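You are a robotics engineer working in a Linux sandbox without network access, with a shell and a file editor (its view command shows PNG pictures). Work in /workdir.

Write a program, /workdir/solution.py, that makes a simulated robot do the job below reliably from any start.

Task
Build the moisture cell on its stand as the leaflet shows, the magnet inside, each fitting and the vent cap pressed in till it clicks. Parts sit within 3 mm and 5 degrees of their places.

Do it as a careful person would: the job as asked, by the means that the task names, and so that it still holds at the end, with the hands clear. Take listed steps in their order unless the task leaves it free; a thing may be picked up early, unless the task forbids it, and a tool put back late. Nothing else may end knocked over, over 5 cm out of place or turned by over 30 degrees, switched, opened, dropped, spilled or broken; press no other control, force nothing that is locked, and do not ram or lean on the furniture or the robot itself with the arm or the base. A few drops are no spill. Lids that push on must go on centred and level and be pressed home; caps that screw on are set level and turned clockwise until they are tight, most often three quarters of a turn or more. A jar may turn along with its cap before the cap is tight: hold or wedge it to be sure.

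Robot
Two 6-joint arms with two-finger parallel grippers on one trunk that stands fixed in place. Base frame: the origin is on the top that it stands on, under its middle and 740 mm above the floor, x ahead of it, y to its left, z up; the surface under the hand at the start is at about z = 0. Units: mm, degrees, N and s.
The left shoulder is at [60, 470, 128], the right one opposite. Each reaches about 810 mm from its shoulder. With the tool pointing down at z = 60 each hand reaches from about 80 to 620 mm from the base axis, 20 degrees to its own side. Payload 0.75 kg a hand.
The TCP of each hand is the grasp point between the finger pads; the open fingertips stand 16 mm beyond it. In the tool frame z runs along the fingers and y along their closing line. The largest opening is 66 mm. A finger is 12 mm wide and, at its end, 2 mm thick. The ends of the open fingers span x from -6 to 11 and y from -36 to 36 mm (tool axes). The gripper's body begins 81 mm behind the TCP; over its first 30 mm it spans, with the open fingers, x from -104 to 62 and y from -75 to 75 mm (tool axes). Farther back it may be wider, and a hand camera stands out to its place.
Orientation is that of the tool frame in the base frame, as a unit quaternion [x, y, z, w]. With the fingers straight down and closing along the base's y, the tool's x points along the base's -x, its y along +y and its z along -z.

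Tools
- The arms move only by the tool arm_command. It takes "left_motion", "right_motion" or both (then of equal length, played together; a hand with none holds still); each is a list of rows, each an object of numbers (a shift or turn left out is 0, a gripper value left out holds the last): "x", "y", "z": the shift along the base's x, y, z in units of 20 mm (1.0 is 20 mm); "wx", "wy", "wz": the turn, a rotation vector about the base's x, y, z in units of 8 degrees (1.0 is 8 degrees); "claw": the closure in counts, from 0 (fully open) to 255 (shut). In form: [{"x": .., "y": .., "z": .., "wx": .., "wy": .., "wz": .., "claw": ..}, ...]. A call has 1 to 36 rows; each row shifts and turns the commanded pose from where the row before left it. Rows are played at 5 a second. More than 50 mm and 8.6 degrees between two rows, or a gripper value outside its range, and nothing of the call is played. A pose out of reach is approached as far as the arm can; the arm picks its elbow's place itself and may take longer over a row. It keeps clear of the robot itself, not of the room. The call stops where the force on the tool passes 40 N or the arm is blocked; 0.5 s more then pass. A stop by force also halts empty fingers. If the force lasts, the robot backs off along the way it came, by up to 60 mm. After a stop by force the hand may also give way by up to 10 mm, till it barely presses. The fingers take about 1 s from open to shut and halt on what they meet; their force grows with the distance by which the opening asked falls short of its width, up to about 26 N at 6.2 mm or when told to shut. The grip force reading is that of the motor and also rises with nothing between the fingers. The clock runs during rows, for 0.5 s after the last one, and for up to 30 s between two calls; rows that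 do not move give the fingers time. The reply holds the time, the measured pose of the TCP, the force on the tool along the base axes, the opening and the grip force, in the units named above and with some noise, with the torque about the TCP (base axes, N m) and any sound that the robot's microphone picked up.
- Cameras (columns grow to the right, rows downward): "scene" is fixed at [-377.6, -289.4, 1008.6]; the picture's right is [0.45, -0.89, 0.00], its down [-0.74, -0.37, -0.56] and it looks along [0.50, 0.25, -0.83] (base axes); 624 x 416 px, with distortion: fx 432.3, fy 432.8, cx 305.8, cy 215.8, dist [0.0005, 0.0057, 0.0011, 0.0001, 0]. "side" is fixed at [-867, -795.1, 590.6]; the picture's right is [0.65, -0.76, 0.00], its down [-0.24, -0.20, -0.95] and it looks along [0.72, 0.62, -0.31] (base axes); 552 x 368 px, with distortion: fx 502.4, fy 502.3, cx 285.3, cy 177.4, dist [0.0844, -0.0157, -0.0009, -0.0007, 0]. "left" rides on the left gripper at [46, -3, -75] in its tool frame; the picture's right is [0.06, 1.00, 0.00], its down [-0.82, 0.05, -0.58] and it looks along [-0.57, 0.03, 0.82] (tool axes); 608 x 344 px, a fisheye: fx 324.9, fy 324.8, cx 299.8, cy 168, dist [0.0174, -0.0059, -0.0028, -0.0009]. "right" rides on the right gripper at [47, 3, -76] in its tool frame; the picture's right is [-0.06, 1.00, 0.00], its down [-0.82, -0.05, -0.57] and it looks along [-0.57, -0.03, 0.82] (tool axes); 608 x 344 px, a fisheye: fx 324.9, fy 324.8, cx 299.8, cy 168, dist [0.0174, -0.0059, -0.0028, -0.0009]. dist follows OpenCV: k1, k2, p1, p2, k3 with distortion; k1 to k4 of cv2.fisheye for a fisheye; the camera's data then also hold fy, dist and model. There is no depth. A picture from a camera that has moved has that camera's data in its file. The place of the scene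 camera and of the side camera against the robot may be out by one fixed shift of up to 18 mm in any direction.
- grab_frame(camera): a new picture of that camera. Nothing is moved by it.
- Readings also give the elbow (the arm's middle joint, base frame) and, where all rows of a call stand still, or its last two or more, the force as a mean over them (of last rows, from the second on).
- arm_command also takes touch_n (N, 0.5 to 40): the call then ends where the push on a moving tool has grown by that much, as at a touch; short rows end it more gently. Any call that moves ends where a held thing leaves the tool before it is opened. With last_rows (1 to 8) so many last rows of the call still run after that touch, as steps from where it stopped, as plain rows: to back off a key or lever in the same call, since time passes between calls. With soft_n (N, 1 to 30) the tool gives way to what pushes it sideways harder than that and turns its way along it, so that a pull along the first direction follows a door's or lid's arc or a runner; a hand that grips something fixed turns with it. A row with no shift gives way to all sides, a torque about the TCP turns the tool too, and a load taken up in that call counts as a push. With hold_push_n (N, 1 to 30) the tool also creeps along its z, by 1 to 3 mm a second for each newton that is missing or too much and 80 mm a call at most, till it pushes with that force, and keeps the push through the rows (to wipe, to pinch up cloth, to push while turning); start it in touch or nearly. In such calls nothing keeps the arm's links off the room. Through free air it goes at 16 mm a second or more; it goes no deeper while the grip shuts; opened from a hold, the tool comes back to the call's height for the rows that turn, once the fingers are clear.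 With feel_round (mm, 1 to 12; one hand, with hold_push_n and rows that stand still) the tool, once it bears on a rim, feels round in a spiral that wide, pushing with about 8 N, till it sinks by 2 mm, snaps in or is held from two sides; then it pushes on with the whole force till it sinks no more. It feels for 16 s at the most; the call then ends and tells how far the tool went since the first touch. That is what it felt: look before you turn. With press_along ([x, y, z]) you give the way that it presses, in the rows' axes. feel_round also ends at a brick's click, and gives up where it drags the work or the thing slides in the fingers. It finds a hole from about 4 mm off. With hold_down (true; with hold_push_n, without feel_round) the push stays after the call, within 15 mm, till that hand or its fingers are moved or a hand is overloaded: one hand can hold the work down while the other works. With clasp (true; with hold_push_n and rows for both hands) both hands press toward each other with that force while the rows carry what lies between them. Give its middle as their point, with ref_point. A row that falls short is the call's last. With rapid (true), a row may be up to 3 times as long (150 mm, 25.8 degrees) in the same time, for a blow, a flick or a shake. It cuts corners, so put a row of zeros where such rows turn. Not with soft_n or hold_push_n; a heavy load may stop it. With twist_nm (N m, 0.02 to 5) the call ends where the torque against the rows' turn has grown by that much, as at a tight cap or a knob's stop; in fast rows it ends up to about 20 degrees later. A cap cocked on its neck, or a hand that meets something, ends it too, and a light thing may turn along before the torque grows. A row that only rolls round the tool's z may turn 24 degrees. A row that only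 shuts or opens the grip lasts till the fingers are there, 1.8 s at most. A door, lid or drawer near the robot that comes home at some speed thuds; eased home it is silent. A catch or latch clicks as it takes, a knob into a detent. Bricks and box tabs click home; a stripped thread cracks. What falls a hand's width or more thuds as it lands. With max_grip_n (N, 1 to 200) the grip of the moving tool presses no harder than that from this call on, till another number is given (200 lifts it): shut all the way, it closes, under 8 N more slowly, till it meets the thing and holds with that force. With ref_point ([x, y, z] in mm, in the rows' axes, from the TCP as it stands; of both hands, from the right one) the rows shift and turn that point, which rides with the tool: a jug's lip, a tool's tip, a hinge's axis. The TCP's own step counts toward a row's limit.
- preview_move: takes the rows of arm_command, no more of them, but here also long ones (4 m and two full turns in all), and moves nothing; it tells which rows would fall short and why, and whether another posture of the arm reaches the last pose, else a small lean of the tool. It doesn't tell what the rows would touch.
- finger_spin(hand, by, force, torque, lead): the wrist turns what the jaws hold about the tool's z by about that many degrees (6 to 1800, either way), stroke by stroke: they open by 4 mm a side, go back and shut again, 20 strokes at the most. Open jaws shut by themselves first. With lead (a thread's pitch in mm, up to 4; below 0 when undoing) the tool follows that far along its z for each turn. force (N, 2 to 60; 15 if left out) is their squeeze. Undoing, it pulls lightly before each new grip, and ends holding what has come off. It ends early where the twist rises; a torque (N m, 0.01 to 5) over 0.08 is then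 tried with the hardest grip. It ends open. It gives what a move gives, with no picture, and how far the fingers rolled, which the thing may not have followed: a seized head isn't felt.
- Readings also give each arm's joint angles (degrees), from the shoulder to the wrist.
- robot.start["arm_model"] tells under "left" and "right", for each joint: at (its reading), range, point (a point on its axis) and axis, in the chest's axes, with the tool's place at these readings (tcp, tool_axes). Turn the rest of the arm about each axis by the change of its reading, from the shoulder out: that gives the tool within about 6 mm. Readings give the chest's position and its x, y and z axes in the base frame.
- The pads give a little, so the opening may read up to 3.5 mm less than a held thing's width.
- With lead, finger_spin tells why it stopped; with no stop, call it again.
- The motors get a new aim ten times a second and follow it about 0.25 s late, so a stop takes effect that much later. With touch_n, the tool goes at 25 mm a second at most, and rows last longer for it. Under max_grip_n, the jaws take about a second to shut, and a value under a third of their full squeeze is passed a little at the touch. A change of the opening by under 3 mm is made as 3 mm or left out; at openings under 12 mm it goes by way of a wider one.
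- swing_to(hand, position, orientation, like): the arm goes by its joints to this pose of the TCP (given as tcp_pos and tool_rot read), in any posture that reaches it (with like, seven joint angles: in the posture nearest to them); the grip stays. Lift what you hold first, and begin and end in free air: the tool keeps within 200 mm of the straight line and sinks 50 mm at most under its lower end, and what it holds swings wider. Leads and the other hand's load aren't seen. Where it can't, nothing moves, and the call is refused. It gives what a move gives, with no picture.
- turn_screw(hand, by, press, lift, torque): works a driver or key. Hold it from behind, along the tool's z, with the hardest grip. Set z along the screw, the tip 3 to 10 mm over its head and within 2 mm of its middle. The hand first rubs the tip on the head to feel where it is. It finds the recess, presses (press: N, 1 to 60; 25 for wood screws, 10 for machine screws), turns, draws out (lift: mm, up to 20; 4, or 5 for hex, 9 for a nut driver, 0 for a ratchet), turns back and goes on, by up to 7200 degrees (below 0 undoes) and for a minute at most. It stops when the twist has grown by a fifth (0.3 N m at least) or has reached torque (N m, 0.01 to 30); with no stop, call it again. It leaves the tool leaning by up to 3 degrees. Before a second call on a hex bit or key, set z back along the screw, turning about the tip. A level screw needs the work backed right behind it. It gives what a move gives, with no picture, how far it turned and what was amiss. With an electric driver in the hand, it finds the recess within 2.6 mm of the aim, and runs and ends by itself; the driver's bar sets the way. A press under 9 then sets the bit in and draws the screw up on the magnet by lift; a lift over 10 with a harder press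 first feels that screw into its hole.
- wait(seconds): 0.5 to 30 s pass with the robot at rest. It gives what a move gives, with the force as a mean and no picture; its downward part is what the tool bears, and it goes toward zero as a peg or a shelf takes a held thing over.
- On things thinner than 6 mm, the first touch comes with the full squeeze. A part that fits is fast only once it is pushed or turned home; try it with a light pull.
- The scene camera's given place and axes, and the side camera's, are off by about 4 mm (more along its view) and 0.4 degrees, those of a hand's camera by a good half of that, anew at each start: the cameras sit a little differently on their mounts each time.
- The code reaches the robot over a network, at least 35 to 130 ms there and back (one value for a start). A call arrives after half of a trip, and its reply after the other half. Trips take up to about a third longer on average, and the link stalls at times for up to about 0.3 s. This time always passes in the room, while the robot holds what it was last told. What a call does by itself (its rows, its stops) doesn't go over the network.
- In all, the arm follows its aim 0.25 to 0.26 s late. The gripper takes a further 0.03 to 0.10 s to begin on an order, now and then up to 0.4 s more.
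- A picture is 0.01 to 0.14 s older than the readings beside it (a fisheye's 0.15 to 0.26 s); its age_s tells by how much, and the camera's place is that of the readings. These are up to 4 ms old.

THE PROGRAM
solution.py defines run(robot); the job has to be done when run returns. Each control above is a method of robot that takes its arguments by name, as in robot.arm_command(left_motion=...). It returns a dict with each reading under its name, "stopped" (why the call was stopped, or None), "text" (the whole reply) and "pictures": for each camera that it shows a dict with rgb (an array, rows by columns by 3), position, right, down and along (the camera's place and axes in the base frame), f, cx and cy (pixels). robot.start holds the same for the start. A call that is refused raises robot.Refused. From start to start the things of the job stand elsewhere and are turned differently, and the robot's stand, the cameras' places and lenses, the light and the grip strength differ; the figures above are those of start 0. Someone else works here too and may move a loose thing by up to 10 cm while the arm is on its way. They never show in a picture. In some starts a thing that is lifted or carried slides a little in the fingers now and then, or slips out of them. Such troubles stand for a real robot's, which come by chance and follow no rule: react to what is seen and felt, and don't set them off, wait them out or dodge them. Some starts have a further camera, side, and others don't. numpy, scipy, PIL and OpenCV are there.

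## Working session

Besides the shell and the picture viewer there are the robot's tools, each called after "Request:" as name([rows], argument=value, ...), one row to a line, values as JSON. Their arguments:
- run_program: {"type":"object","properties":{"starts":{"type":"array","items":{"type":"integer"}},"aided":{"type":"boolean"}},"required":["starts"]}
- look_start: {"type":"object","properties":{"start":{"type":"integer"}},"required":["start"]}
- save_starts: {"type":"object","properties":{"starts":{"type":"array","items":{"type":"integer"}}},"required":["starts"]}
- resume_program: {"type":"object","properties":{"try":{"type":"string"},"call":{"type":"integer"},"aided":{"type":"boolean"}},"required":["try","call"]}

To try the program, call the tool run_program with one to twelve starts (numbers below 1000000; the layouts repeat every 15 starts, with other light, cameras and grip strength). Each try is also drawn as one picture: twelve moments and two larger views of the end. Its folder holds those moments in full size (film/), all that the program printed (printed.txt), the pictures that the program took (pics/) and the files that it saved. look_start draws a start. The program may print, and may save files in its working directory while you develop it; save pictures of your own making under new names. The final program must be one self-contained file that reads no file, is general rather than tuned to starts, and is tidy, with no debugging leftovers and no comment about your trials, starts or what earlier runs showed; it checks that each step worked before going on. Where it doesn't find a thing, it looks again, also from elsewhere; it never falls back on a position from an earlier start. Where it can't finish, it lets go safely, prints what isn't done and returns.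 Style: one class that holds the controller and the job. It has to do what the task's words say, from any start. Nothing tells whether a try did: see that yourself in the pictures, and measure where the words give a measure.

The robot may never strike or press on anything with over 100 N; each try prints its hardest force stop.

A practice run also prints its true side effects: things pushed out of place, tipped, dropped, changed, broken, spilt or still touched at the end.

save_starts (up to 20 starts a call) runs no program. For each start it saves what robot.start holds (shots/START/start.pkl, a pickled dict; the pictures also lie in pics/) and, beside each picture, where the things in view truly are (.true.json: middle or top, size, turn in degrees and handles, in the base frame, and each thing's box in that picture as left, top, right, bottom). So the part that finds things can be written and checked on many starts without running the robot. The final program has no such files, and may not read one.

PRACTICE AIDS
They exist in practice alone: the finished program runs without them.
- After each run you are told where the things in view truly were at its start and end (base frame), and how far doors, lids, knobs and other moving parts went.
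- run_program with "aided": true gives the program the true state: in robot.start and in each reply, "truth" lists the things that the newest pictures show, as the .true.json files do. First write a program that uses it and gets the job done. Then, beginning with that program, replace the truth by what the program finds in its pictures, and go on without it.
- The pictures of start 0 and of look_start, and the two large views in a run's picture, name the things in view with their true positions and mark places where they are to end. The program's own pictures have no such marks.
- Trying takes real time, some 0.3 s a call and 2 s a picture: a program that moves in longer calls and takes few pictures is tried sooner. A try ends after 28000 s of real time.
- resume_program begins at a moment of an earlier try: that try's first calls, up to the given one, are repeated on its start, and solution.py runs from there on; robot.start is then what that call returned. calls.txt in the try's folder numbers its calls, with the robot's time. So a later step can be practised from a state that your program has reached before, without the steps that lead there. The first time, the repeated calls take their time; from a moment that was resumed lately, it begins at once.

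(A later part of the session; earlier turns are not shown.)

```bash
cd /workdir && cat src/d_control.py src/e_route.py
```

```text
class CellBuilder:
    """Controls the two arms and does the job."""

    def __init__(self, robot):
        self.robot = robot
        self.arms = {side: make_arm(side, robot.start) for side in ('left', 'right')}
        self.things = {}
        self.hints = {}
        self.views = []
        self.done = []
        self.in_rack = list(FITTINGS)
        self.reply = None
        self.clicks = 0
        self.note(robot.start)
        for arm in self.arms.values():
            arm.aim = arm.read.copy()
            reported = make_view(robot.start['pictures'][arm.side]).pose
            arm.eye_shift = reported[:3, 3] - (arm.read @ CAMERA_IN_TOOL[arm.side])[:3, 3]

    # ------------------------------------------------------------ readings

    def note(self, reply):
        """Takes over the readings of a reply."""
        self.reply = reply
        self.clicks += any(word in str(reply.get('heard')) for word in ('snap', 'click'))
        for side, arm in self.arms.items():
            arm.read = frame(reply[side + '_tcp_pos'], Rotation.from_quat(reply[side + '_tool_rot']).as_matrix())
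            angles = np.array(reply[side + '_joint angles'], float)[JOINTS] * arm.signs
            exact = backward(arm, arm.read, 1 if angles[4] > 0 else -1)
            arm.joints = exact if exact is not None and abs(exact - angles).max() < 2 else angles
            arm.opening = reply[side + '_opening']

    def where(self, arm):
        """The true pose of an arm's tool."""
        return corrected(arm, arm.joints, arm.read)

    def other(self, arm):
        return self.arms['left' if arm.side == 'right' else 'right']

    def look(self, arm):
        """A new view from an arm's camera."""
        view = make_view(self.robot.grab_frame(camera=arm.side)['pictures'][arm.side])
        view.arm, view.joints, view.reported = arm, arm.joints, shifted(view.pose, -arm.eye_shift)
        view.pose = nudged(corrected(arm, view.joints, view.reported), arm.mount)
        for side in (-1, 1):
            hide(view, apply(self.where(arm), finger_body(arm.opening, side)), 8)
        return view

    # ------------------------------------------------------------ motion

    def play(self, arm, aims, rest=1, claw=None, **options):
        """Leads the commanded pose through the aims; tells whether all rows were played."""
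        rows, last = [], arm.aim
        for aim in aims:
            shift, spin = aim[:3, 3] - last[:3, 3], turn_of(aim[:3, :3] @ last[:3, :3].T)
            count = int(max(length(shift) / 48, length(spin) / 8.4)) + 1
            values = np.r_[shift / 20, spin / 8] / count
            rows += [dict(zip(('x', 'y', 'z', 'wx', 'wy', 'wz'), map(float, values))) for _ in range(count)]
            last = aim
        rows += [{'x': 0.0} for _ in range(rest)]
        if claw is not None:
            rows[0]['claw'] = claw
        arm.aim = last
        for first in range(0, len(rows), 36):
            self.note(self.robot.arm_command(**{arm.side + '_motion': rows[first:first + 36]}, **options))
            if self.reply['stopped']:
                arm.aim = forward(arm, arm.joints + lead(arm, arm.joints))
                return False
        return True

    def follow(self, arm, path, learn=True, **options):
        """Moves through joint readings, each commanded ahead by the joint's sag and friction."""
        aims, last = [], arm.joints
        for q in path:
            going = abs(q - last) > 0.1
            arm.way, last = np.where(going, np.sign(q - last), arm.way), np.where(going, q, last)
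            aims.append(forward(arm, q + lead(arm, q)))
        done = self.play(arm, aims, **options)
        if done and learn:
            arm.lag = arm.lag + 0.7 * np.clip(path[-1] - arm.joints, -2, 2)
        return done

    def line(self, arm, start, end, step):
        """Joint readings along a straight way of the tool; None if it leaves the arm's reach."""
        twist = twist_between(start, end)
        count = int(1.57 * max(length(twist[:3]) / step, length(twist[3:]) / min(step / 3, 7))) + 2
        path = [joints_for(arm, nudged(start, share * twist), 1.0) for share in eased(count)]
        if any(q is None for q in path) or abs(np.diff(path, axis=0)).max() > 60:
            return None
        return path

    def move(self, arm, pose, step=15, **options):
        """Moves the tool along a straight line, by at most step mm a row."""
        path = self.line(arm, self.where(arm), pose, step)
        return path is not None and self.follow(arm, path, **options)

    def settle(self, arm, pose, within=1.5):
        """Brings the tool to within some millimetres of a pose that it is near to."""
        goal = joints_for(arm, pose, 0.5)
        for _ in range(5):
            miss = twist_between(pose, self.where(arm))
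            if goal is None or (length(miss[:3]) < within and length(miss[3:]) < 1.0):
                break
            self.follow(arm, [goal])

    def creep(self, arm, spot, target, drop=0.0):
        """One small step: down by drop, and by the wrist, which sticks least, to bring a spot over a target."""
        slopes = levers(arm, arm.joints, spot)[:2]
        miss = (target - apply(self.where(arm), spot))[:2]
        ease = np.array([0.005, 0, 0, 1, 1, 0])
        step = ease * (slopes.T @ np.linalg.solve((slopes * ease) @ slopes.T + 0.1 * np.eye(2), miss))
        step = np.clip(0.7 * step, -1.5, 1.5) * (length(miss) > 0.3)
        step[5] = -step[3] * np.cos(np.radians(arm.joints[4]))
        step += backward(arm, shifted(arm.read, -UP * drop)) - arm.joints
        before = lead(arm, arm.joints)
        arm.way = np.where(abs(step) > 0.06, np.sign(step), arm.way)
        return self.play(arm, [forward(arm, backward(arm, arm.aim) + step + lead(arm, arm.joints) - before)])

    def steer(self, arm, spot, target, within=0.5):
        """Brings a spot that rides with the tool over a target."""
        for _ in range(6):
            if length((target - apply(self.where(arm), spot))[:2]) < within:
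                break
            self.creep(arm, spot, target)

    def lower(self, arm, spot, goal, step=1.5):
        """Lowers a spot in small steered steps till it is at the goal or rests; gives its height over the goal."""
        heights = [apply(self.where(arm), spot)[2] - goal[2]]
        patience = int(np.ceil(6 / step))
        while heights[-1] > 0.6 and (len(heights) <= patience + 1 or heights[-1 - patience] - heights[-1] > 1.2):
            played = self.creep(arm, spot, goal, min(step, heights[-1] + 1))
            heights.append(apply(self.where(arm), spot)[2] - goal[2])
            say('       low', 10 * (apply(self.where(arm), spot) - goal), np.array(self.reply[arm.side + '_ft_force']))
            if not played:
                break
        return heights[-1]

    def push(self, arm, spot, forces):
        """Presses straight down at a spot with rising force till something clicks, then eases off."""
        base, clicks, last = backward(arm, arm.aim), self.clicks, 0
        give = -np.degrees(levers(arm, arm.joints, spot)[2]) / 1000 / STIFFNESS
        for force in forces:
            played = self.play(arm, [forward(arm, base + give * f) for f in np.linspace(last, force, 4)[1:]], rest=2)
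            say('       push', force, apply(self.where(arm), spot), np.array(self.reply[arm.side + '_ft_force']))
            if not played:
                return
            last = force
            if self.clicks > clicks:
                break
        self.play(arm, [forward(arm, base + give * f) for f in np.linspace(last, 0, 4)[1:]])

    def open_to(self, arm, opening, **options):
        """Sets the fingers' opening; 0 grips with the full force."""
        if opening == 0 or abs(opening - arm.opening) > 2:
            self.play(arm, [], rest=4, claw=int(round(255 * (1 - min(opening, 66) / 66))), **options)

    # ------------------------------------------------------------ keeping clear

    def obstacles(self, arm):
        """What an arm has to keep clear of, by name; what has not been seen yet is allowed for broadly."""
        found = {name: thing_obstacles(name, pose) for name, pose in self.things.items() if name != arm.load}
        found['bench'] = [lambda points: points[:, 2]]
        found['robot'] = fixed_obstacles(self.arms.values())
        found['other arm'] = arm_obstacles(self.other(arm))
        found.setdefault('rack', [block(frame(), (-100, -430, 0), (400, 430, 200))])
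        found.setdefault('leaflet', [block(frame(), (350, -100, 0), (700, 650, 270))])
        return found

    def clearance(self, arm, path, opening=None, load=None, ignore=(), under=()):
        """For each set of joint readings, how far the hand and its load stay from all obstacles.

        The fingers may come close to the tops of the things named in under.
        """
        opening = arm.opening if opening is None else opening
        hand = np.vstack([HAND_BODY, finger_body(opening, -1), finger_body(opening, 1)]
                         + ([] if load is None else [load]))
        points, own = [], []
        for q in path:
            elbow, wrist, tool = links(arm, q + arm.offsets)
            placed = apply(tool, hand)
            points.append(np.vstack([placed, np.linspace(elbow, wrist, 6) - UP * 45]) + arm.shift)
            own.append(bar(arm.shoulder, elbow, 50)(placed).min())
        flat = np.vstack(points)
        nearest = np.min([obstacle(flat + UP * 12 * (name in under))
                          for name, group in self.obstacles(arm).items() if name not in ignore
                          for obstacle in group], 0)
        return np.minimum(nearest.reshape(len(path), -1).min(1), own)

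    def swing(self, arm, start, end, step):
        """Joint readings from one posture evenly to another."""
        span = sum(length(a[:3, 3] - b[:3, 3]) for a, b in (
            (forward(arm, start), forward(arm, (start + end) / 2)),
            (forward(arm, (start + end) / 2), forward(arm, end))))
        count = int(1.57 * max(span / step, abs(end - start).max() / 7)) + 2
        return [start + (end - start) * share for share in eased(count)]

    def routes(self, arm, goal, step):
        """Ways to a posture, the low and short ones first."""
        start, end = self.where(arm), true_pose(arm, goal)
        yield self.swing(arm, arm.joints, goal, step)
        for height in range(100, 420, 30):
            if height > min(start[2, 3], end[2, 3]) + 10:
                tops = [shifted(p, UP * max(height - p[2, 3], 0)) for p in (start, end)]
                rise, fall = self.line(arm, start, tops[0], step), self.line(arm, tops[1], end, step)
                if rise and fall:
                    yield rise + self.swing(arm, rise[-1], fall[0], step) + fall
        dice = np.random.default_rng(0)
        for size in np.linspace(0.2, 1, 120):
            rise = self.line(arm, start, shifted(start, UP * dice.uniform(0, 150)), step) or [arm.joints]
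            fall = self.line(arm, shifted(end, UP * dice.uniform(0, 150)), end, step) or [goal]
            via = (rise[-1] + fall[0]) / 2 + size * dice.normal(size=6) * (25, 20, 20, 25, 20, 40)
            via = np.clip(via, np.maximum(arm.low + 5, (-170, -90, 30, -120, 15, -170)), arm.high - 5)
            yield rise + self.swing(arm, rise[-1], via, step) + self.swing(arm, via, fall[0], step) + fall

    def travel(self, arm, pose, margin=15.0):
        """Takes the hand to a pose by a way that keeps clear of everything; tells whether it got there."""
        goal = joints_for(arm, pose)
        if goal is None:
            return False
        load = None if arm.load is None else apply(arm.grasp, hull_of(arm.load))
        ends = self.clearance(arm, [arm.joints, goal], load=load)
        for path in self.routes(arm, goal, 40 if load is None else 25):
            places = np.array([forward(arm, q)[:3, 3] for q in [arm.joints] + path])
            gone = np.cumsum(np.linalg.norm(np.diff(places, axis=0), axis=1))
            needed = np.minimum(margin, np.minimum(ends[0] + 0.15 * gone, ends[1] + 0.15 * (gone[-1] - gone)))
            if np.all(self.clearance(arm, path, load=load) > needed - 2):
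                return self.follow(arm, path, rest=2)
        return False

    def park(self, arm):
        """Takes a hand out of the other's way."""
        pose = tool_at(arm.shoulder + (190, 0, 200), 0, 0)
        return length(self.where(arm)[:3, 3] - pose[:3, 3]) < 20 or self.travel(arm, pose)

    def viewpoint(self, arm, target, distance, heading, lean, off_axis=28.0):
        """The tool pose whose camera sees the target this far away and this far off the fingers' line."""
        pose = tool_at(target, heading, lean)
        in_tool = CAMERA_IN_TOOL[arm.side][:3, 3] + distance * about_y(-off_axis)[:, 2]
        return shifted(pose, -pose[:3, :3] @ in_tool)

    def go_and_look(self, arm, poses, margin=20.0):
        """Looks from the first of the poses that is free; None if none is."""
        for pose in poses:
            q = joints_for(arm, pose, 6)
            if q is not None and self.clearance(arm, [q])[0] > margin and self.travel(arm, pose):
                return self.look(arm)
        return None

    # ------------------------------------------------------------ calibration

    def sight_stand(self, view, guess, reach):
        """The stand's pose as this view shows it, or None."""
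        eye = view.pose[:3, 3]
        guesses = [frame(eye + (guess[:3, 3] - eye) * scale, turn(unit(guess[:3, 3] - eye) * roll) @ guess[:3, :3])
                   for scale in (0.96, 1, 1.04) for roll in (-4, -2, 0, 2, 4)]
        found = fit([view], stand_shape, align(view, stand_shape, guesses, reach),
                    (40, 40, 40, 12, 12, 12), (8, 5, 3, 2, 2))
        return found.pose if found.match > 0.55 and found.sight > 0.6 else None

    def find_stand(self, arm):
        """Looks over the bench till it sees the stand; gives its rough pose."""
        for y in (0, 120, -120, 240, -240):
            target = point(150, y, 60)
            heading = bearing(target - arm.shoulder)
            view = self.go_and_look(arm, (self.viewpoint(arm, target, d, heading, 10) for d in (380, 430)))
            for middle in circles([view], 74, (-38, 31), 4) if view else ():
                guess = align(view, stand_shape, [upright(middle, yaw) for yaw in range(0, 360, 6)], 12)
                pose = self.sight_stand(view, guess, 8)
                if pose is not None:
                    ring = at_height(view, project(view, apply(pose, UP * DECK)), DECK)
                    return upright(ring * [1, 1, 0], bearing(pose[:3, 0]))
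        return None

    def calibrate(self, arm):
        """Looks at the stand from several postures, to learn the errors of the arm and of its camera."""
        target = apply(self.things['stand'], (15, 0, 60))
        views = []
        for swing, lean, off_axis in ((0, 0, 32), (-35, -12, 36), (-65, 5, 28), (-35, 25, 20), (0, 35, 18),
                                      (35, 25, 20), (65, 5, 28), (35, -12, 36), (0, 15, 20)):
            heading = bearing(target - arm.shoulder)
            view = self.go_and_look(arm, (
                self.viewpoint(arm, target, d, heading + share * swing, lean + more, off_axis)
                for share in (1, 0.7, 0.4) for more in (0, 10, 20) for d in range(240, 440, 20)))
            if view is not None:
                views.append(view)
                self.learn_from(arm, view, 50 if len(arm.sightings) < 3 else 16)
        if len(arm.sightings) < 4:
            return False
        self.learn_fingers(arm, views)
        self.views += views
        self.dev_cal(arm, views)
        return True

    def learn_from(self, arm, view, reach):
        """Adds a view of the stand to an arm's sightings."""
        seen = self.sight_stand(view, self.things['stand'], reach)
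        if seen is not None:
            arm.sightings.append((view.joints, view.reported, inverse(view.pose) @ nudged(seen, STAND_MIDDLE)))
            self.fit_errors()

    def learn_fingers(self, arm, views):
        """Finds the fingertips in the mean of an arm's pictures, in which all else is blurred."""
        mean = SimpleNamespace(**vars(views[0]))
        mean.layers, mean.free = np.mean([v.layers for v in views], 0), np.ones_like(mean.free)
        mean.pose = nudged(CAMERA_IN_TOOL[arm.side], arm.mount)
        shape = finger_shape(arm.opening)
        guess = align(mean, shape, [frame(mean.pose[:3, 2] * d) for d in (-4, -2, 0, 2, 4)], 14, 1)
        found = fit([mean], shape, frame(guess[:3, 3]), (5, 5, 5, 0, 0, 0), (4, 3, 2, 2), 1.5, frame())
        self.dev_fing = (found.pose[:3, 3], found.match)
        if found.match > 0.55 and length(found.pose[:3, 3]) < 6:
            arm.fingertips = apply(inverse(mean.pose) @ found.pose, UP * 16)
            self.fit_errors()

    def fit_errors(self):
        """Fits the stand's place and both arms' joint offsets, base shifts and camera mounts to all sightings."""
        arms = list(self.arms.values())
        spread = np.r_[1e3, 1e3, 1e3, np.tile(np.r_[1.5, 1, 1, 3, 3, 3, 3, 3, 3, 2.5, 2.5, 4.5, 0.3, 0.3, 0.3], 2)]

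        def misses(x):
            self.things['stand'] = upright((x[0], x[1], 0), x[2])
            middle, found = nudged(self.things['stand'], STAND_MIDDLE), []
            for arm, errors in zip(arms, x[3:].reshape(2, 15)):
                arm.offsets, arm.shift, arm.mount = errors[:6], errors[6:9], errors[9:]
                found += [twist_between(middle, nudged(corrected(arm, q, reported), arm.mount) @ relative)
                          / np.repeat((0.4, 0.2), 3) for q, reported, relative in arm.sightings]
            for arm in arms:
                if arm.fingertips is not None:
                    camera = nudged(CAMERA_IN_TOOL[arm.side], arm.mount)
                    found.append((apply(camera, arm.fingertips) - UP * 16) / (0.3, 0.2, 0.5))
            return np.concatenate(found)

        stand = self.things['stand']
        start = np.r_[stand[:2, 3], bearing(stand[:3, 0]),
                      np.ravel([np.r_[arm.offsets, arm.shift, arm.mount] for arm in arms])]
        self.dev_res = misses(improved(misses, start, spread, (50, 10, 4, 2.5, 2.5)))
```

```bash
cd /workdir && cat src/f_find.py src/g_handle.py src/h_place.py
```

```text
    # ------------------------------------------------------------ finding things

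    def put(self, name, pose):
        """Notes where a thing is; the fittings in the rack go with the rack."""
        self.things[name] = pose
        if name == 'rack':
            for racked in self.in_rack:
                self.things[racked] = pose @ frame(PARTS[racked].slot)

    def in_sight(self, eye, target, name):
        """Whether no other thing stands between an eye and a target on a thing."""
        line = np.linspace(target + unit(eye - target) * 15, eye, 30)
        others = [other for other in ('stand', 'rack', 'leaflet') if other in self.things and other != name]
        screens = fixed_obstacles(self.arms.values())[:2] + [
            obstacle for other in others for obstacle in thing_obstacles(other, self.things[other])]
        return min(screen(line).min() for screen in screens) > 4

    def look_down(self, target, distances=(360, 400, 440), name=None, unlike=None):
        """A view of a place from above, by the nearer arm if it can; from another side than the view unlike."""
        def poses(arm):
            for lean in (-8, 8, -22, 22):
                for swing in (0, 30, -30, 60, -60, 100, -100):
                    for distance in distances:
                        pose = self.viewpoint(arm, target, distance, bearing(target - arm.shoulder) + swing, lean, 21)
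                        eye = apply(pose, CAMERA_IN_TOOL[arm.side][:3, 3])
                        new = unlike is None or unit(eye - target) @ unit(unlike.pose[:3, 3] - target) < 0.94
                        if new and (name is None or self.in_sight(eye, target, name)):
                            yield pose

        for arm in sorted(self.arms.values(), key=lambda arm: length(arm.shoulder - target)):
            if arm.load is None and arm.sightings:
                self.park(self.other(arm))
                self.open_to(arm, 66)
                view = self.go_and_look(arm, poses(arm))
                if view is not None:
                    return view
        return None

    def candidates(self, views, name):
        """The poses at which some views show a thing, the best supported first."""
        shape, found = shape_of(name, self.in_rack), []
        taken = [obstacle for other in ('stand', 'leaflet', 'rack', 'lid') if other in self.things and other != name
                 for obstacle in thing_obstacles(other, self.things[other])]
        for view in views:
            for guess in guesses_for(view, name):
                middle = middle_of(name, guess)
                if any(alike(guess, p, name) for _, p in found) or not self.in_sight(view.pose[:3, 3], middle, name):
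                    continue
                seen = fit([view], shape, guess, (8, 8, 0.5, 0, 0, 10), (6, 3, 2))
                if seen.match > 0.45 and seen.sight > 0.3:
                    witnesses = [v for v in views if self.in_sight(v.pose[:3, 3], middle, name)
                                 and shown(v, project(v, middle))] or [view]
                    pose = fit(witnesses, shape, seen.pose, (4, 4, 0.5, 0, 0, 4), (4, 3)).pose
                    free = all(obstacle(middle_of(name, pose)[None])[0] > 9 for obstacle in taken)
                    found.append((free * support(witnesses, shape, pose), pose))
        say('  candidates', name, [(round(float(s), 1), p[:3, 3].round().tolist()) for s, p in sorted(found, key=lambda c: -c[0])[:4]])
        return [pose for score, pose in sorted(found, key=lambda candidate: -candidate[0]) if score > 0]

    def sight_of(self, view, name, guess, reach):
        """The pose at which a view shows a thing near a guess, or None."""
        shape, height = shape_of(name, self.in_rack), middle_of(name, frame())[2]
        start = on_level(view, align(view, shape, [guess], reach), guess[2, 3], height)
        seen = fit([view], shape, start, (6, 6, 1.5, 0, 0, 6))
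        say('  sight', name, seen.pose[:3, 3] - guess[:3, 3], 'match', seen.match, 'sight', seen.sight, 'view', view.n)
        return seen.pose if seen.match > 0.5 and seen.sight > 0.2 else None

    def confirm(self, name, guess):
        """Looks at a thing's supposed place from two sides; gives the pose on which both views agree, or None."""
        views, places = [], []
        for _ in range(2):
            target = middle_of(name, guess)
            view = self.look_down(target, range(300 if name == 'rack' else 220, 400, 30), name, *views)
            guess = view and self.sight_of(view, name, guess, 30)
            if guess is None:
                return None
            views.append(view)
            places.append(middle_of(name, guess))
        start = shifted(guess, crossing([view.pose[:3, 3] for view in views], places) - places[1])
        seen = fit(views, shape_of(name, self.in_rack), start, (4, 4, 4, 0, 0, 4), (4, 3, 2))
        say('  confirm', name, seen.pose[:3, 3], round(bearing(seen.pose[:3, 0])), seen.match)
        return seen.pose if seen.match > 0.5 and -5 < seen.pose[2, 3] < 35 else None

    def suspects(self, name):
        """Poses at which a thing may stand: where it was, then from looks round there and over the whole bench."""
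        last = self.things[name][:3, 3] * [1, 1, 0] if name in self.things else point(150, 0, 0)
        if name in self.things:
            yield self.things[name]
        yield from self.hints.pop(name, ())
        near = [last + point(x, y, 0) for x, y in ((0, 0), (0, 80), (0, -80), (80, 0), (-80, 0))]
        far = grid_points((20, 150, 280, 410), range(-400, 481, 160), (0,))
        for place in near + sorted(far, key=lambda place: length(place - last)):
            view = self.look_down(place)
            if view is not None:
                yield from self.candidates([view], name)[:2]

    def find(self, name):
        """Makes sure of a loose thing's place; tells whether it was found."""
        tried = []
        for guess in self.suspects(name):
            if sum(alike(guess, pose, name) for pose in tried) < 2:
                tried.append(guess)
                pose = self.confirm(name, guess)
                if pose is not None:
                    self.put(name, pose)
                    return True
        return False

    def survey(self):
        """Calibrates both arms and notes roughly where the things on the bench are."""
        left, right = self.arms['left'], self.arms['right']
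        self.things['stand'] = self.find_stand(left)
        for arm, places in ((left, ((100, 150), (260, 200), (230, 400), (40, 300))),
                            (right, ((60, -130), (280, -80), (280, -300), (60, -290)))):
            self.park(self.other(arm))
            self.calibrate(arm)
            self.views += filter(None, [self.look_down(point(x, y, 0)) for x, y in places])
        for view in self.views:
            view.pose = nudged(corrected(view.arm, view.joints, view.reported), view.arm.mount)
        leaflet = find_leaflet(self.views)
        say('leaflet', leaflet is not None and leaflet[:2, 3])
        if leaflet is not None:
            self.things['leaflet'] = leaflet
        for name in ('rack', 'vessel', 'lid', 'magnet', 'vent cap'):
            found = self.candidates(self.views, name)
            if found:
                self.put(name, found[0])
                self.hints[name] = [pose for pose in found if not alike(pose, found[0], name)][:3]
    # ------------------------------------------------------------ planning a move of a part

    def seat_of(self, name):
        """The pose at which a part belongs."""
        stand = self.things['stand']
        if name == 'vessel':
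            return shifted(stand, UP * DECK)
        if name == 'magnet':
            return shifted(stand, UP * 113)
        if name == 'lid':
            return shifted(stand, UP * LID_SEAT)
        if name == 'vent cap':
            return self.things['drying tube'] @ frame(UP * PARTS['drying tube'].head)
        return self.things['lid'] @ frame(PARTS[name].port)

    def rise_of(self, name):
        """How far a part has to be raised from its seat to be free of it."""
        return {'vessel': 24, 'magnet': 50, 'lid': 50, 'vent cap': 20}.get(name) or PARTS[name].below + 12

    def rating(self, arm, poses, opening, ignore, under):
        """How well an arm can take some tool poses in a row; None if it cannot."""
        path = [joints_for(arm, pose, 6) for pose in poses]
        if any(q is None for q in path) or np.ptp(path, axis=0).max() > 90:
            return None
        room = self.clearance(arm, path, opening, ignore=ignore + ['other arm'], under=under).min()
        strain = np.max([abs(q[3]) / 40 + abs(q[5]) / 90 + max(45 - q[2], 0) / 5 + max(30 - q[4], 0) / 5 for q in path])
        return min(room, 6) * 3 + min(room, 25) * 0.5 - strain if room > 1 else None

    def best_tool(self, arm, name, pose, grip, yaws, placing):
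        """The best tool pose for a grip of a part at a pose, with its rating."""
        best = (-np.inf, None)
        for yaw in yaws:
            tool = pose @ upright((0, 0, 0), yaw) @ grip.tool
            poses = [backed(tool, 55), backed(tool, 25), tool,
                     shifted(tool, UP * self.rise_of(name) / 2), shifted(tool, UP * self.rise_of(name))]
            opening = grip.width + 8 if placing else grip.opening
            ignore = [name] + ['vessel'] * (placing and name in ('magnet', 'lid'))
            under = ['bench', 'rack', 'lid', 'drying tube'][:4 if name == 'vent cap' else 3]
            if placing and name == 'lid':
                ignore.append('stand')
            rating = self.rating(arm, poses, opening, ignore, under)
            if rating is not None and rating > best[0]:
                best = (rating, tool)
        return best

    def plan(self, name):
        """Chooses the arm and the grip with which a part can be both taken and put in its seat."""
        best = None
        for arm in self.arms.values():
            for grip in grips_of(name):
                take, tool = self.best_tool(arm, name, self.things[name], grip, yaws_of(name), False)
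                if tool is not None:
                    yaws = (0,) if name == 'lid' else range(0, 360, 10)
                    rating = take + self.best_tool(arm, name, self.seat_of(name), grip, yaws, True)[0] - grip.cost
                    if rating > (-np.inf if best is None else best.rating):
                        best = SimpleNamespace(rating=rating, arm=arm, grip=grip, tool=tool)
        return best

    # ------------------------------------------------------------ taking a part

    def look_again(self, view, name):
        """Where a close view shows a part that should stand at its known place; None if it is not there."""
        thing = 'rack' if name == 'drying tube' else name
        pose = self.sight_of(view, thing, self.things[thing], 14)
        if pose is None:
            return None
        self.put(thing, pose)
        return self.things[name]

    def holds(self, arm):
        return arm.load is not None and abs(arm.opening + 1.3 - arm.grip.width) < 2.5

    def take(self, name):
        """Picks a part up; gives the arm that holds it, or None."""
        plan = self.find('rack' if name in self.in_rack else name) and self.plan(name)
        if not plan:
            return None
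        arm, grip = plan.arm, plan.grip
        say('plan', name, arm.side, plan.rating, joints_for(arm, plan.tool), 'lean', 180 - tilt_of(plan.tool), grip.width)
        in_part = inverse(self.things[name]) @ plan.tool
        self.park(self.other(arm))
        self.open_to(arm, grip.opening)
        if not self.travel(arm, backed(plan.tool, 55)):
            return None
        pose = self.look_again(self.look(arm), name)
        if pose is None:
            return None
        tool = pose @ in_part
        self.move(arm, backed(tool, 14), 10)
        self.settle(arm, backed(tool, 14), 1.2)
        self.move(arm, tool, 5)
        self.settle(arm, tool, 1.0)
        before = self.where(arm)
        self.open_to(arm, 0)
        say('  grip miss', twist_between(tool, before), 'moved', twist_between(before, self.where(arm)), 'op', arm.opening)
        arm.load, arm.grasp, arm.grip = name, inverse(before) @ pose, grip
        arm.grasp[1, 3] = inverse(grip.tool)[1, 3]
        if self.holds(arm):
            self.move(arm, shifted(before, UP * self.rise_of(name)), 6)
        if not self.holds(arm):
            self.let_go(arm, pose)
            return None
        if name in self.in_rack:
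            self.in_rack.remove(name)
        return arm

    # ------------------------------------------------------------ putting a part in its seat

    def filled(self):
        return [name for name in FITTINGS if name in self.done]

    def look_at_cell(self, view):
        """Refines the lid's place on the vessel, and with it the fittings', from a close view."""
        seen = fit([view], cell_shape(self.filled()), self.things['lid'], (2, 2, 0.7, 0.2, 0.2, 1.5), (6, 4, 2, 2))
        say('  cell', view.n, twist_between(self.things['lid'], seen.pose), seen.match, seen.sight)
        if seen.match > 0.5 and seen.sight > 0.2:
            self.things['lid'] = seen.pose
            for name in self.filled():
                self.things[name] = self.seat_of(name)

    def carry(self, arm, name):
        """Takes the held part over its seat; gives the part's seated pose, turned as suits the arm."""
        grip = SimpleNamespace(tool=inverse(arm.grasp), width=arm.grip.width)
        tool = self.best_tool(arm, name, self.seat_of(name), grip, (0,) if name == 'lid' else range(0, 360, 10), True)[1]
        if tool is None or not self.travel(arm, shifted(tool, UP * (self.rise_of(name) + 6))):
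            return None
        return tool @ arm.grasp

    def let_go(self, arm, pose):
        """Opens the fingers a little and draws them back from the part, which stays at the pose."""
        self.open_to(arm, arm.grip.width + 8)
        self.things[arm.load], arm.load = pose, None
        any(self.move(arm, backed(self.where(arm), distance), 8, learn=False) for distance in (55, 40, 25))

    def look_at_load(self, arm, view):
        """Measures how the held part sits in the fingers."""
        pose = self.where(arm) @ arm.grasp
        shape = cell_shape(()) if arm.load == 'lid' else PARTS[arm.load].shape
        seen = fit([view], shape, pose, (2, 2, 2, 1, 1, 1), (10, 6, 3, 2))
        say('  load', view.n, twist_between(pose, seen.pose), seen.match, seen.sight)
        if arm.load in ('vessel', 'lid') and seen.match > 0.5:
            arm.grasp = inverse(self.where(arm)) @ seen.pose

    def set_in(self, arm, name):
        """Sets the held part into its seat and lets go of it."""
        seat = self.carry(arm, name)
        if seat is None or not self.holds(arm):
            return False
        yaw = bearing(self.seat_of(name)[:3, 0] if name == 'lid' else seat[:3, 0])
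        for tip, entry, end in entries_of(name):
            for along, across in ((0, 0), (1.3, 0), (-1.3, 0), (0, 1.3), (0, -1.3), (2.6, 0), (-2.6, 0)):
                seat = upright(self.seat_of(name)[:3, 3], yaw)
                self.move(arm, shifted(seat @ inverse(arm.grasp), UP * (entry + 7)), 5)
                if not self.holds(arm):
                    return False
                view = self.look(arm)
                self.look_at_load(arm, view)
                if 'lid' in self.done:
                    self.look_at_cell(view)
                seat = upright(self.seat_of(name)[:3, 3], yaw)
                spot = apply(arm.grasp, tip)
                goal = apply(seat, tip + UP * end) + about_z(bearing(self.where(arm)[:3, 1])) @ (across, along, 0)
                self.steer(arm, spot, goal, 0.6)
                left = self.lower(arm, spot, goal, 1.5 if entry <= PLUG and name != 'magnet' else 2.5)
                if left < (entry - end) / 2:
                    break
                say('  BLOCKED', left)
            else:
                return False
        self.let_go(arm, seat)
        return True

    def press_home(self, name):
        """Presses on a part's top with shut fingers till it clicks."""
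        top = apply(self.things[name], UP * PARTS[name].body[0][2])
        best = None
        for arm in self.arms.values():
            for lean in (0, 12, 24, 36, 48):
                spot = point(PAD_X + 5 * (lean > 0), 0, 15.3)
                for heading in range(0, 360, 15):
                    tool = nudged(tool_at(top, heading, lean), np.r_[-spot, 0, 0, 0])
                    rating = self.rating(arm, [shifted(tool, UP * 18), tool], 0, [name], ['drying tube'])
                    if rating is not None:
                        rating -= lean / 6 + length(self.where(arm)[:3, 3] - top) / 40
                        if best is None or rating > best[0]:
                            best = (rating, arm, tool, spot)
        if best is None:
            return False
        _, arm, tool, spot = best
        say('press', arm.side, joints_for(arm, tool), 180 - tilt_of(tool))
        clicks = self.clicks
        self.park(self.other(arm))
        self.open_to(arm, 14 if name == 'drying tube' else 0)
        if not self.travel(arm, shifted(tool, UP * 18)):
            return False
        self.look_at_cell(self.look(arm))
        self.move(arm, shifted(tool, UP * 6), 4)
        self.steer(arm, spot, top, 1.0)
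        self.lower(arm, spot, top - UP * 4, 2)
        self.push(arm, spot, (12, 19, 26, 32, 38))
        self.move(arm, shifted(tool, UP * 18), 6, learn=False)
        return self.clicks > clicks

    # ------------------------------------------------------------ the job

    def fit_part(self, name):
        """Does one step of the leaflet; tells whether it worked."""
        self.tag = name
        for _ in range(4):
            arm = self.take(name)
            if arm is None:
                continue
            if not self.set_in(arm, name):
                return False
            if name in FITTINGS or name == 'vent cap':
                return self.press_home(name) or self.press_home(name)
            if name == 'magnet':
                del self.things[name]
            self.look(arm)
            return True
        return False

    def build(self):
        self.tag = 'cal'
        self.survey()
        checkpoint(self, 'survey')
        for name in PARTS:
            if not self.fit_part(name):
                break
            self.done.append(name)
            checkpoint(self, name)
        else:
            for arm in self.arms.values():
                self.park(arm)
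        print('not done:', [name for name in PARTS if name not in self.done])
```

```bash
cd /workdir && cat exp/dev.py exp/full.py build.py lg.sh ed.py off.py m_plan.py m_cand.py; sed -n 1,40p m_cal4.py; ls runs | tail -30
```

```text
import pickle,time
np.set_printoptions(precision=1,suppress=True,linewidth=200,floatmode='fixed',sign=' ')
DEVF=open('dev.txt','w');VIEWS=[];T0=time.time()
def say(*a): print(*[round(float(x),2) if isinstance(x,(float,np.floating)) else x for x in a],file=DEVF,flush=True)
_look=CellBuilder.look
def look(self,arm,*a,**k):
    v=_look(self,arm,*a,**k)
    d={k:x for k,x in vars(v).items() if k not in('layers','rgb','arm')};d['rgb']=v.rgb.astype(np.uint8);d['side']=arm.side;d['tool']=self.where(arm);d['opening']=arm.opening
    d['tag']=getattr(self,'tag','');d['things']=dict(self.things);d['load']=arm.load;d['grasp']=arm.grasp
    v.n=len(VIEWS);VIEWS.append(v.n);pickle.dump(d,open('views.pkl','ab'));return v
CellBuilder.look=look
def dev_cal(self,arm,views):
    r=self.dev_res[:6*sum(len(a.sightings) for a in self.arms.values())].reshape(-1,6)*np.repeat((.4,.2),3)
    say('cal',arm.side,len(views),len(arm.sightings),'q',arm.offsets,'sh',arm.shift,'mt',arm.mount,'rms',(10*np.sqrt((r**2).mean(0))),'stand',self.things['stand'][:2,3],bearing(self.things['stand'][:3,0]),'fing',*self.dev_fing,'real',time.time()-T0)
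CellBuilder.dev_cal=dev_cal
_put=CellBuilder.put
def save_state(b):
    pickle.dump(dict(arms=b.arms,things=b.things),open('state.pkl','wb'))

class Counted:
    def __init__(s,r,n=0): s.r=r;s.n=n;s.start=r.start;s.Refused=r.Refused;s.truth={};s.b=None;s.seen={};s.held=set()
    def watch(s,k,rep):
        b=s.b
        for t in rep.get('truth') or []:
            n={v:k for k,v in TN.items()}.get(t['name'],t['name']);c=np.array(t['centre']);arm=next((a for a in b.arms.values() if a.load==n),None) if b else None
            if arm is not None and k=='grab_frame':
                P=b.where(arm)@arm.grasp;mid={'vessel':UP*43,'lid':point(17.5,0,13.5),'magnet':UP*0,'vent cap':UP*3.5}.get(n)
                if mid is None: mid=UP*(PARTS[n].head-PARTS[n].below)/2
                say('      T',s.n,n,'true-believed',c-apply(P,mid),'tilt',t['tilt'],'bel',tilt_of(P))
            elif arm is None and n in s.seen and length(c-s.seen[n])>3 and n not in s.held: say('      T MOVED',s.n,k,n,s.seen[n],'->',c,'tilt',t['tilt'],'yaw',t['yaw'])
            (s.held.add if arm is not None else s.held.discard)(n);s.seen[n]=c
    def __getattr__(s,k):
        def call(**kw):
            s.n+=1;rep=getattr(s.r,k)(**kw)
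            if k=='grab_frame':
                for t in rep.get('truth') or []: s.truth[t['name']]=t
            ex={a:b for a,b in rep.items() if a not in('text','pictures','truth','chest position','chest axes','taken','stops so far') and not a.startswith(('left','right','time_s')) and b is not None}
            s.watch(k,rep)
            if ex: say('   call',s.n,{a:b for a,b in kw.items() if 'motion' not in a},ex)
            open('texts.txt','a').write(f'--- {s.n} {k}\n'+rep.get('text','')+'\n')
            return rep
        return call
def checkpoint(b,name):
    b.note(b.robot.wait(seconds=.5))
    pickle.dump(dict(n=b.robot.n,d={k:v for k,v in vars(b).items() if k not in('robot','views')}),open(f'ck_{name}.pkl','wb'));say('== checkpoint',name,b.robot.n,'t',b.reply['time_s'],'real',time.time()-T0)
def restore(robot,run,name):
    import glob
    c=pickle.load(open(glob.glob(f'/workdir/runs/{run}*/ck_{name}.pkl')[0],'rb'));b=CellBuilder.__new__(CellBuilder);vars(b).update(c['d']);b.robot=Counted(robot,c['n']);b.robot.b=b;b.views=[];return b
TN={'vessel':'titration vessel','lid':'cell lid','magnet':'stirring magnet','rack':'fitting holder'}
def tell(b,*names,cam='scene'):
    b.robot.truth={}
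    for c in (cam,'left','right'):
        if all(TN.get(n,n) in b.robot.truth for n in names): break
        b.robot.grab_frame(camera=c)
    for n in names:
        t=b.robot.truth.get(TN.get(n,n));say('   truth',n,t and (t['centre'],'yaw',t['yaw'],'tilt',t['tilt']))
def feel(b,a,tag=''):
    r=b.reply;say('  ',tag,'tcp',b.where(a)[:3,3],'F',np.array(r[a.side+'_ft_force']),'M',10*np.array(r[a.side+'_wrist_torque']),'op',a.opening,'grip',r[a.side+'_grasp_force'])
def pose_str(T): return f"{T[:3,3]} yaw {bearing(T[:3,0]):.1f} tilt {np.degrees(T[:2,2])}"

_play=CellBuilder.play
def play(self,arm,*a,**k):
    r=_play(self,arm,*a,**k);p=self.reply
    pickle.dump(dict(n=self.robot.n,side=arm.side,tag=getattr(self,'tag',''),aim=backward(arm,arm.aim),q=arm.joints,read=arm.read,F=p.get(arm.side+'_mean force',p[arm.side+'_ft_force']),M=p[arm.side+'_wrist_torque'],ok=r),open('plays.pkl','ab'));return r
CellBuilder.play=play
def inhand(b,a,spread=(2,2,2,3,3,3),reaches=(14,8,4,2)):
    v=b.look(a);P=b.where(a)@a.grasp;f=fit([v],PARTS[a.load].shape,P,spread,reaches)
    say('  inhand',v.n,pose_str(P),'->',pose_str(f.pose),f.match,f.sight);a.grasp=inverse(b.where(a))@f.pose;return v
def hover(b,a,name,yaws=range(0,360,10)):
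    g=SimpleNamespace(**vars(a.grip));g.tool=inverse(a.grasp)
    r,tool=b.best_tool(a,name,b.seat_of(name),g,yaws,True);seat=tool@a.grasp
    say('hover',name,r,joints_for(a,tool),b.travel(a,shifted(tool,UP*b.rise_of(name))))
    return seat
def run(robot):
    b=CellBuilder(Counted(robot));b.robot.b=b;b.build()
import sys,glob
parts=sorted(glob.glob('/workdir/src/[a-y]_*.py'))
src=''.join(open(p).read() for p in parts)
open('/workdir/core.py','w').write(src)
if len(sys.argv)>1:
    src+=''.join('\n'+open('/workdir/exp/'+a+'.py').read() for a in sys.argv[1:])
open('/workdir/solution.py','w').write(src)
compile(src,'solution.py','exec')
#!/bin/bash
cat /workdir/runs/$1*/dev.txt | awk '/ low /{l=$0; c++; next} {if(l!=""){print l, "n=" c; l="";c=0}; print}'
def sub(path,a,b,cnt=1):
    path='/workdir/'+path;s=open(path).read();assert a in s,(path,a);open(path,'w').write(s.replace(a,b,cnt))
def between(path,a,b,new):
    "replaces from marker a up to (not including) marker b"
    path='/workdir/'+path;s=open(path).read();i=s.index(a);j=s.index(b,i+1) if b else len(s);open(path,'w').write(s[:i]+new+s[j:])
from core import *
from scipy.optimize import least_squares
import pickle,glob,json
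from PIL import Image,ImageDraw
np.set_printoptions(precision=1,suppress=True,linewidth=200,floatmode='fixed',sign=' ')
def rundir(r): return sorted(glob.glob(f'/workdir/runs/{r}*'))[0]
def load(r):
    V=[];f=open(rundir(r)+'/views.pkl','rb')
    while True:
        try: d=pickle.load(f)
        except EOFError: break
        v=SimpleNamespace(**d);v.rgb=v.rgb.astype(np.float32);v.n=len(V);relayer(v);V.append(v)
    return V
def relayer(v):
    v.layers=make_view(dict(right=(1,0,0),down=(0,1,0),along=(0,0,1),position=(0,0,0),f=1,cx=0,cy=0,rgb=v.rgb)).layers
def state(r): return pickle.load(open(rundir(r)+'/state.pkl','rb'))
def tile(v,marks=(),s=1.0,at=None,size=None,mask=False,text=''):
    im=v.rgb.copy()
    if mask: im[v.free==0]*=(1,.6,.6)
    im=cv2.resize(im.clip(0,255).astype(np.uint8),None,fx=s,fy=s,interpolation=cv2.INTER_CUBIC)
    for shape,pose in marks:
        for q in (drawn(v,shape,pose)[1] if callable(shape) else project(v,apply(pose,shape))): cv2.circle(im,tuple(np.rint((q+.5)*s-.5).astype(int).tolist()),1 if s>=2 else 0,(255,0,255),-1)
    if at is not None: im=cv2.getRectSubPix(im,(int(size*s),)*2,tuple(map(float,project(v,at)*s)))
    if v.fisheye: im=im[::-1,::-1]
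    im=Image.fromarray(np.ascontiguousarray(im));ImageDraw.Draw(im).text((2,2),f'{v.n} {v.tag} {text}',fill=(255,128,0));return im
def mont(T,c=3,out='/workdir/v/m.png'):
    w=max(i.width for i in T);h=max(i.height for i in T);c=min(c,len(T))
    M=Image.new('RGB',(w*c,h*((len(T)+c-1)//c)))
    for k,i in enumerate(T): M.paste(i,(k%c*w,k//c*h))
    M.save(out)
def truth(s):
    seen={}
    for f in sorted(glob.glob(f'/workdir/shots/{s%15}/pics/*.true.json')):
        for t in json.load(open(f))['things']: seen[t['name']]=t
    return seen

def shapefit(groups,make,p0,sp,reaches=(6,4,3,2,2),contrast=10):
    """groups: list of (views,pose,spread); make(p)->shape. Fits p and the poses."""
    p0=np.array(p0,float);n=len(p0);x=np.r_[p0,np.zeros(6*len(groups))]
    S=np.r_[sp,np.ravel([np.maximum(g[2],1e-3) for g in groups])];x0=x.copy()
    for reach in reaches:
        obs=[]
        for k,(vs,P,_) in enumerate(groups):
            pose=nudged(P,x[n+6*k:n+6*k+6])
            for v in vs:
                rows,pix,nor=drawn(v,make(x[:n]),pose);t=trace(v,make(x[:n]),pose,reach,contrast)
                idx=[np.argmin(np.linalg.norm(rows[:,:3]-q,axis=1)) for q in t.points]
                obs.append((k,v,np.array(idx,int),t))
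        def res(x,per=False):
            o=[]
            for k,v,idx,t in obs:
                pose=nudged(groups[k][1],x[n+6*k:n+6*k+6]);rows=make(x[:n])(apply(inverse(pose),v.pose[:3,3]))
                o.append(((project(v,apply(pose,rows[idx,:3]))-t.pixels)*t.normals).sum(1)/.5)
            return o if per else np.concatenate(o+[(x-x0)/S])
        x=least_squares(res,x,loss='cauchy',f_scale=reach/2,max_nfev=8).x
    r=res(x,True)
    print('match',[f'{v.n}:{(abs(a)<1.6).sum()}/{t.visible}' for a,(k,v,i,t) in zip(r,obs)])
    return x[:n],[nudged(g[1],x[n+6*k:n+6*k+6]) for k,g in enumerate(groups)]
if __name__=='__main__':
    import sys,argparse
    p=argparse.ArgumentParser();p.add_argument('run');p.add_argument('idx',nargs='*',type=int);p.add_argument('-c',type=int,default=3);p.add_argument('-s',type=float,default=.85);p.add_argument('-t');p.add_argument('-m',action='store_true')
    a=p.parse_args();V=load(a.run)
    V=[V[i] for i in a.idx] if a.idx else [v for v in V if not a.t or any(t in v.tag for t in a.t.split(','))]
    mont([tile(v,s=a.s,mask=a.m) for v in V],a.c)
from fake import *
from off import truth
import time
def setup(s):
    b=CellBuilder(Fake(s));tr=truth(s);c=lambda n:np.array(tr[n]['centre'])*[1,1,0]
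    b.things['stand']=upright((155,{4:-100}.get(s,100 if s in(5,7,8,9,10,12,14) else 0),0))
    b.put('rack',upright(c('fitting holder'),tr['fitting holder']['yaw']))
    y=tr['leaflet']['yaw']+90;b.put('leaflet',upright(c('leaflet')-96*about_z(y)[:,0],y))
    b.put('vessel',upright(c('titration vessel')))
    y=tr['cell lid']['yaw']+90;b.put('lid',upright(c('cell lid')-17.5*about_z(y)[:,0],y))
    b.put('magnet',upright(tr['stirring magnet']['centre'],tr['stirring magnet']['yaw']))
    b.put('vent cap',upright(c('vent cap')+UP*9))
    return b
if __name__=='__main__':
  for s in map(int,sys.argv[1:]):
    b=setup(s);o=[];t=time.time()
    for n in PARTS:
        p=b.plan(n)
        o.append(f"{n[:4]}:"+('NONE' if p is None else f"{p.arm.side[0]} {p.rating:.0f} l{np.degrees(np.arcsin(-p.tool[2,0])):.0f} h{bearing(p.tool[:3,1])-90:.0f}"+(' end' if p.grip.width==30 else '')))
        b.things[n]=b.seat_of(n)
        if n=='magnet': del b.things[n]
        if n in b.in_rack: b.in_rack.remove(n)
    print(s,' | '.join(o),'%.0fs'%(time.time()-t))
from m_cal4 import *
import core,time
core.say=print
for r in sys.argv[1:]:
    s=int(rundir(r).split('start')[-1]);b=ck(r);b.fit_errors();V=[v for v in load(r) if v.tag=='cal'][1:]
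    for v in V: a=b.arms[v.side];v.pose=nudged(corrected(a,v.joints,v.reported),a.mount)
    b.things={'stand':b.things['stand'],'leaflet':find_leaflet(V)};t=time.time();tr=truth(s)
    print(s,[tr[n]['centre'] for n in ('fitting holder','titration vessel','cell lid','stirring magnet','vent cap')])
    for name in ('rack', 'vessel', 'lid', 'magnet', 'vent cap'):
        f=b.candidates(V,name)
        if f: b.put(name,f[0])
    print(time.time()-t)
from off import *
import sys,time
def ck(r,name='survey'):
    c=pickle.load(open(rundir(r)+f'/ck_{name}.pkl','rb'));b=CellBuilder.__new__(CellBuilder);vars(b).update(c['d']);return b
def show(b):
    r=b.dev_res[:6*sum(len(a.sightings) for a in b.arms.values())].reshape(-1,6)*np.repeat((.4,.2),3)
    for a in b.arms.values(): print('   ',a.side,a.offsets,a.shift,a.mount)
    print('   stand',b.things['stand'][:2,3],round(bearing(b.things['stand'][:3,0]),2),'rms',10*np.sqrt((r**2).mean(0)));return r
if __name__=='__main__':
  for s in (2,3,5,7,8,9):
    b=ck(f'021_start{s}');print(s)
    t=time.time()
    for k in range(1): b.fit_errors()
    r=show(b);print(time.time()-t)
    if s==9: print(r)
009_start2
010_start2
011_start4
011_start5
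012_start1
013_start1
014_start1
015_start1
016_start1
017_start1
018_start1
019_start1
020_start1
021_start2
021_start3
021_start4
021_start5
021_start6
021_start7
021_start8
021_start9
022_start2
023_start0
023_start10
023_start11
023_start12
023_start13
023_start14
023_start4
023_start6
```

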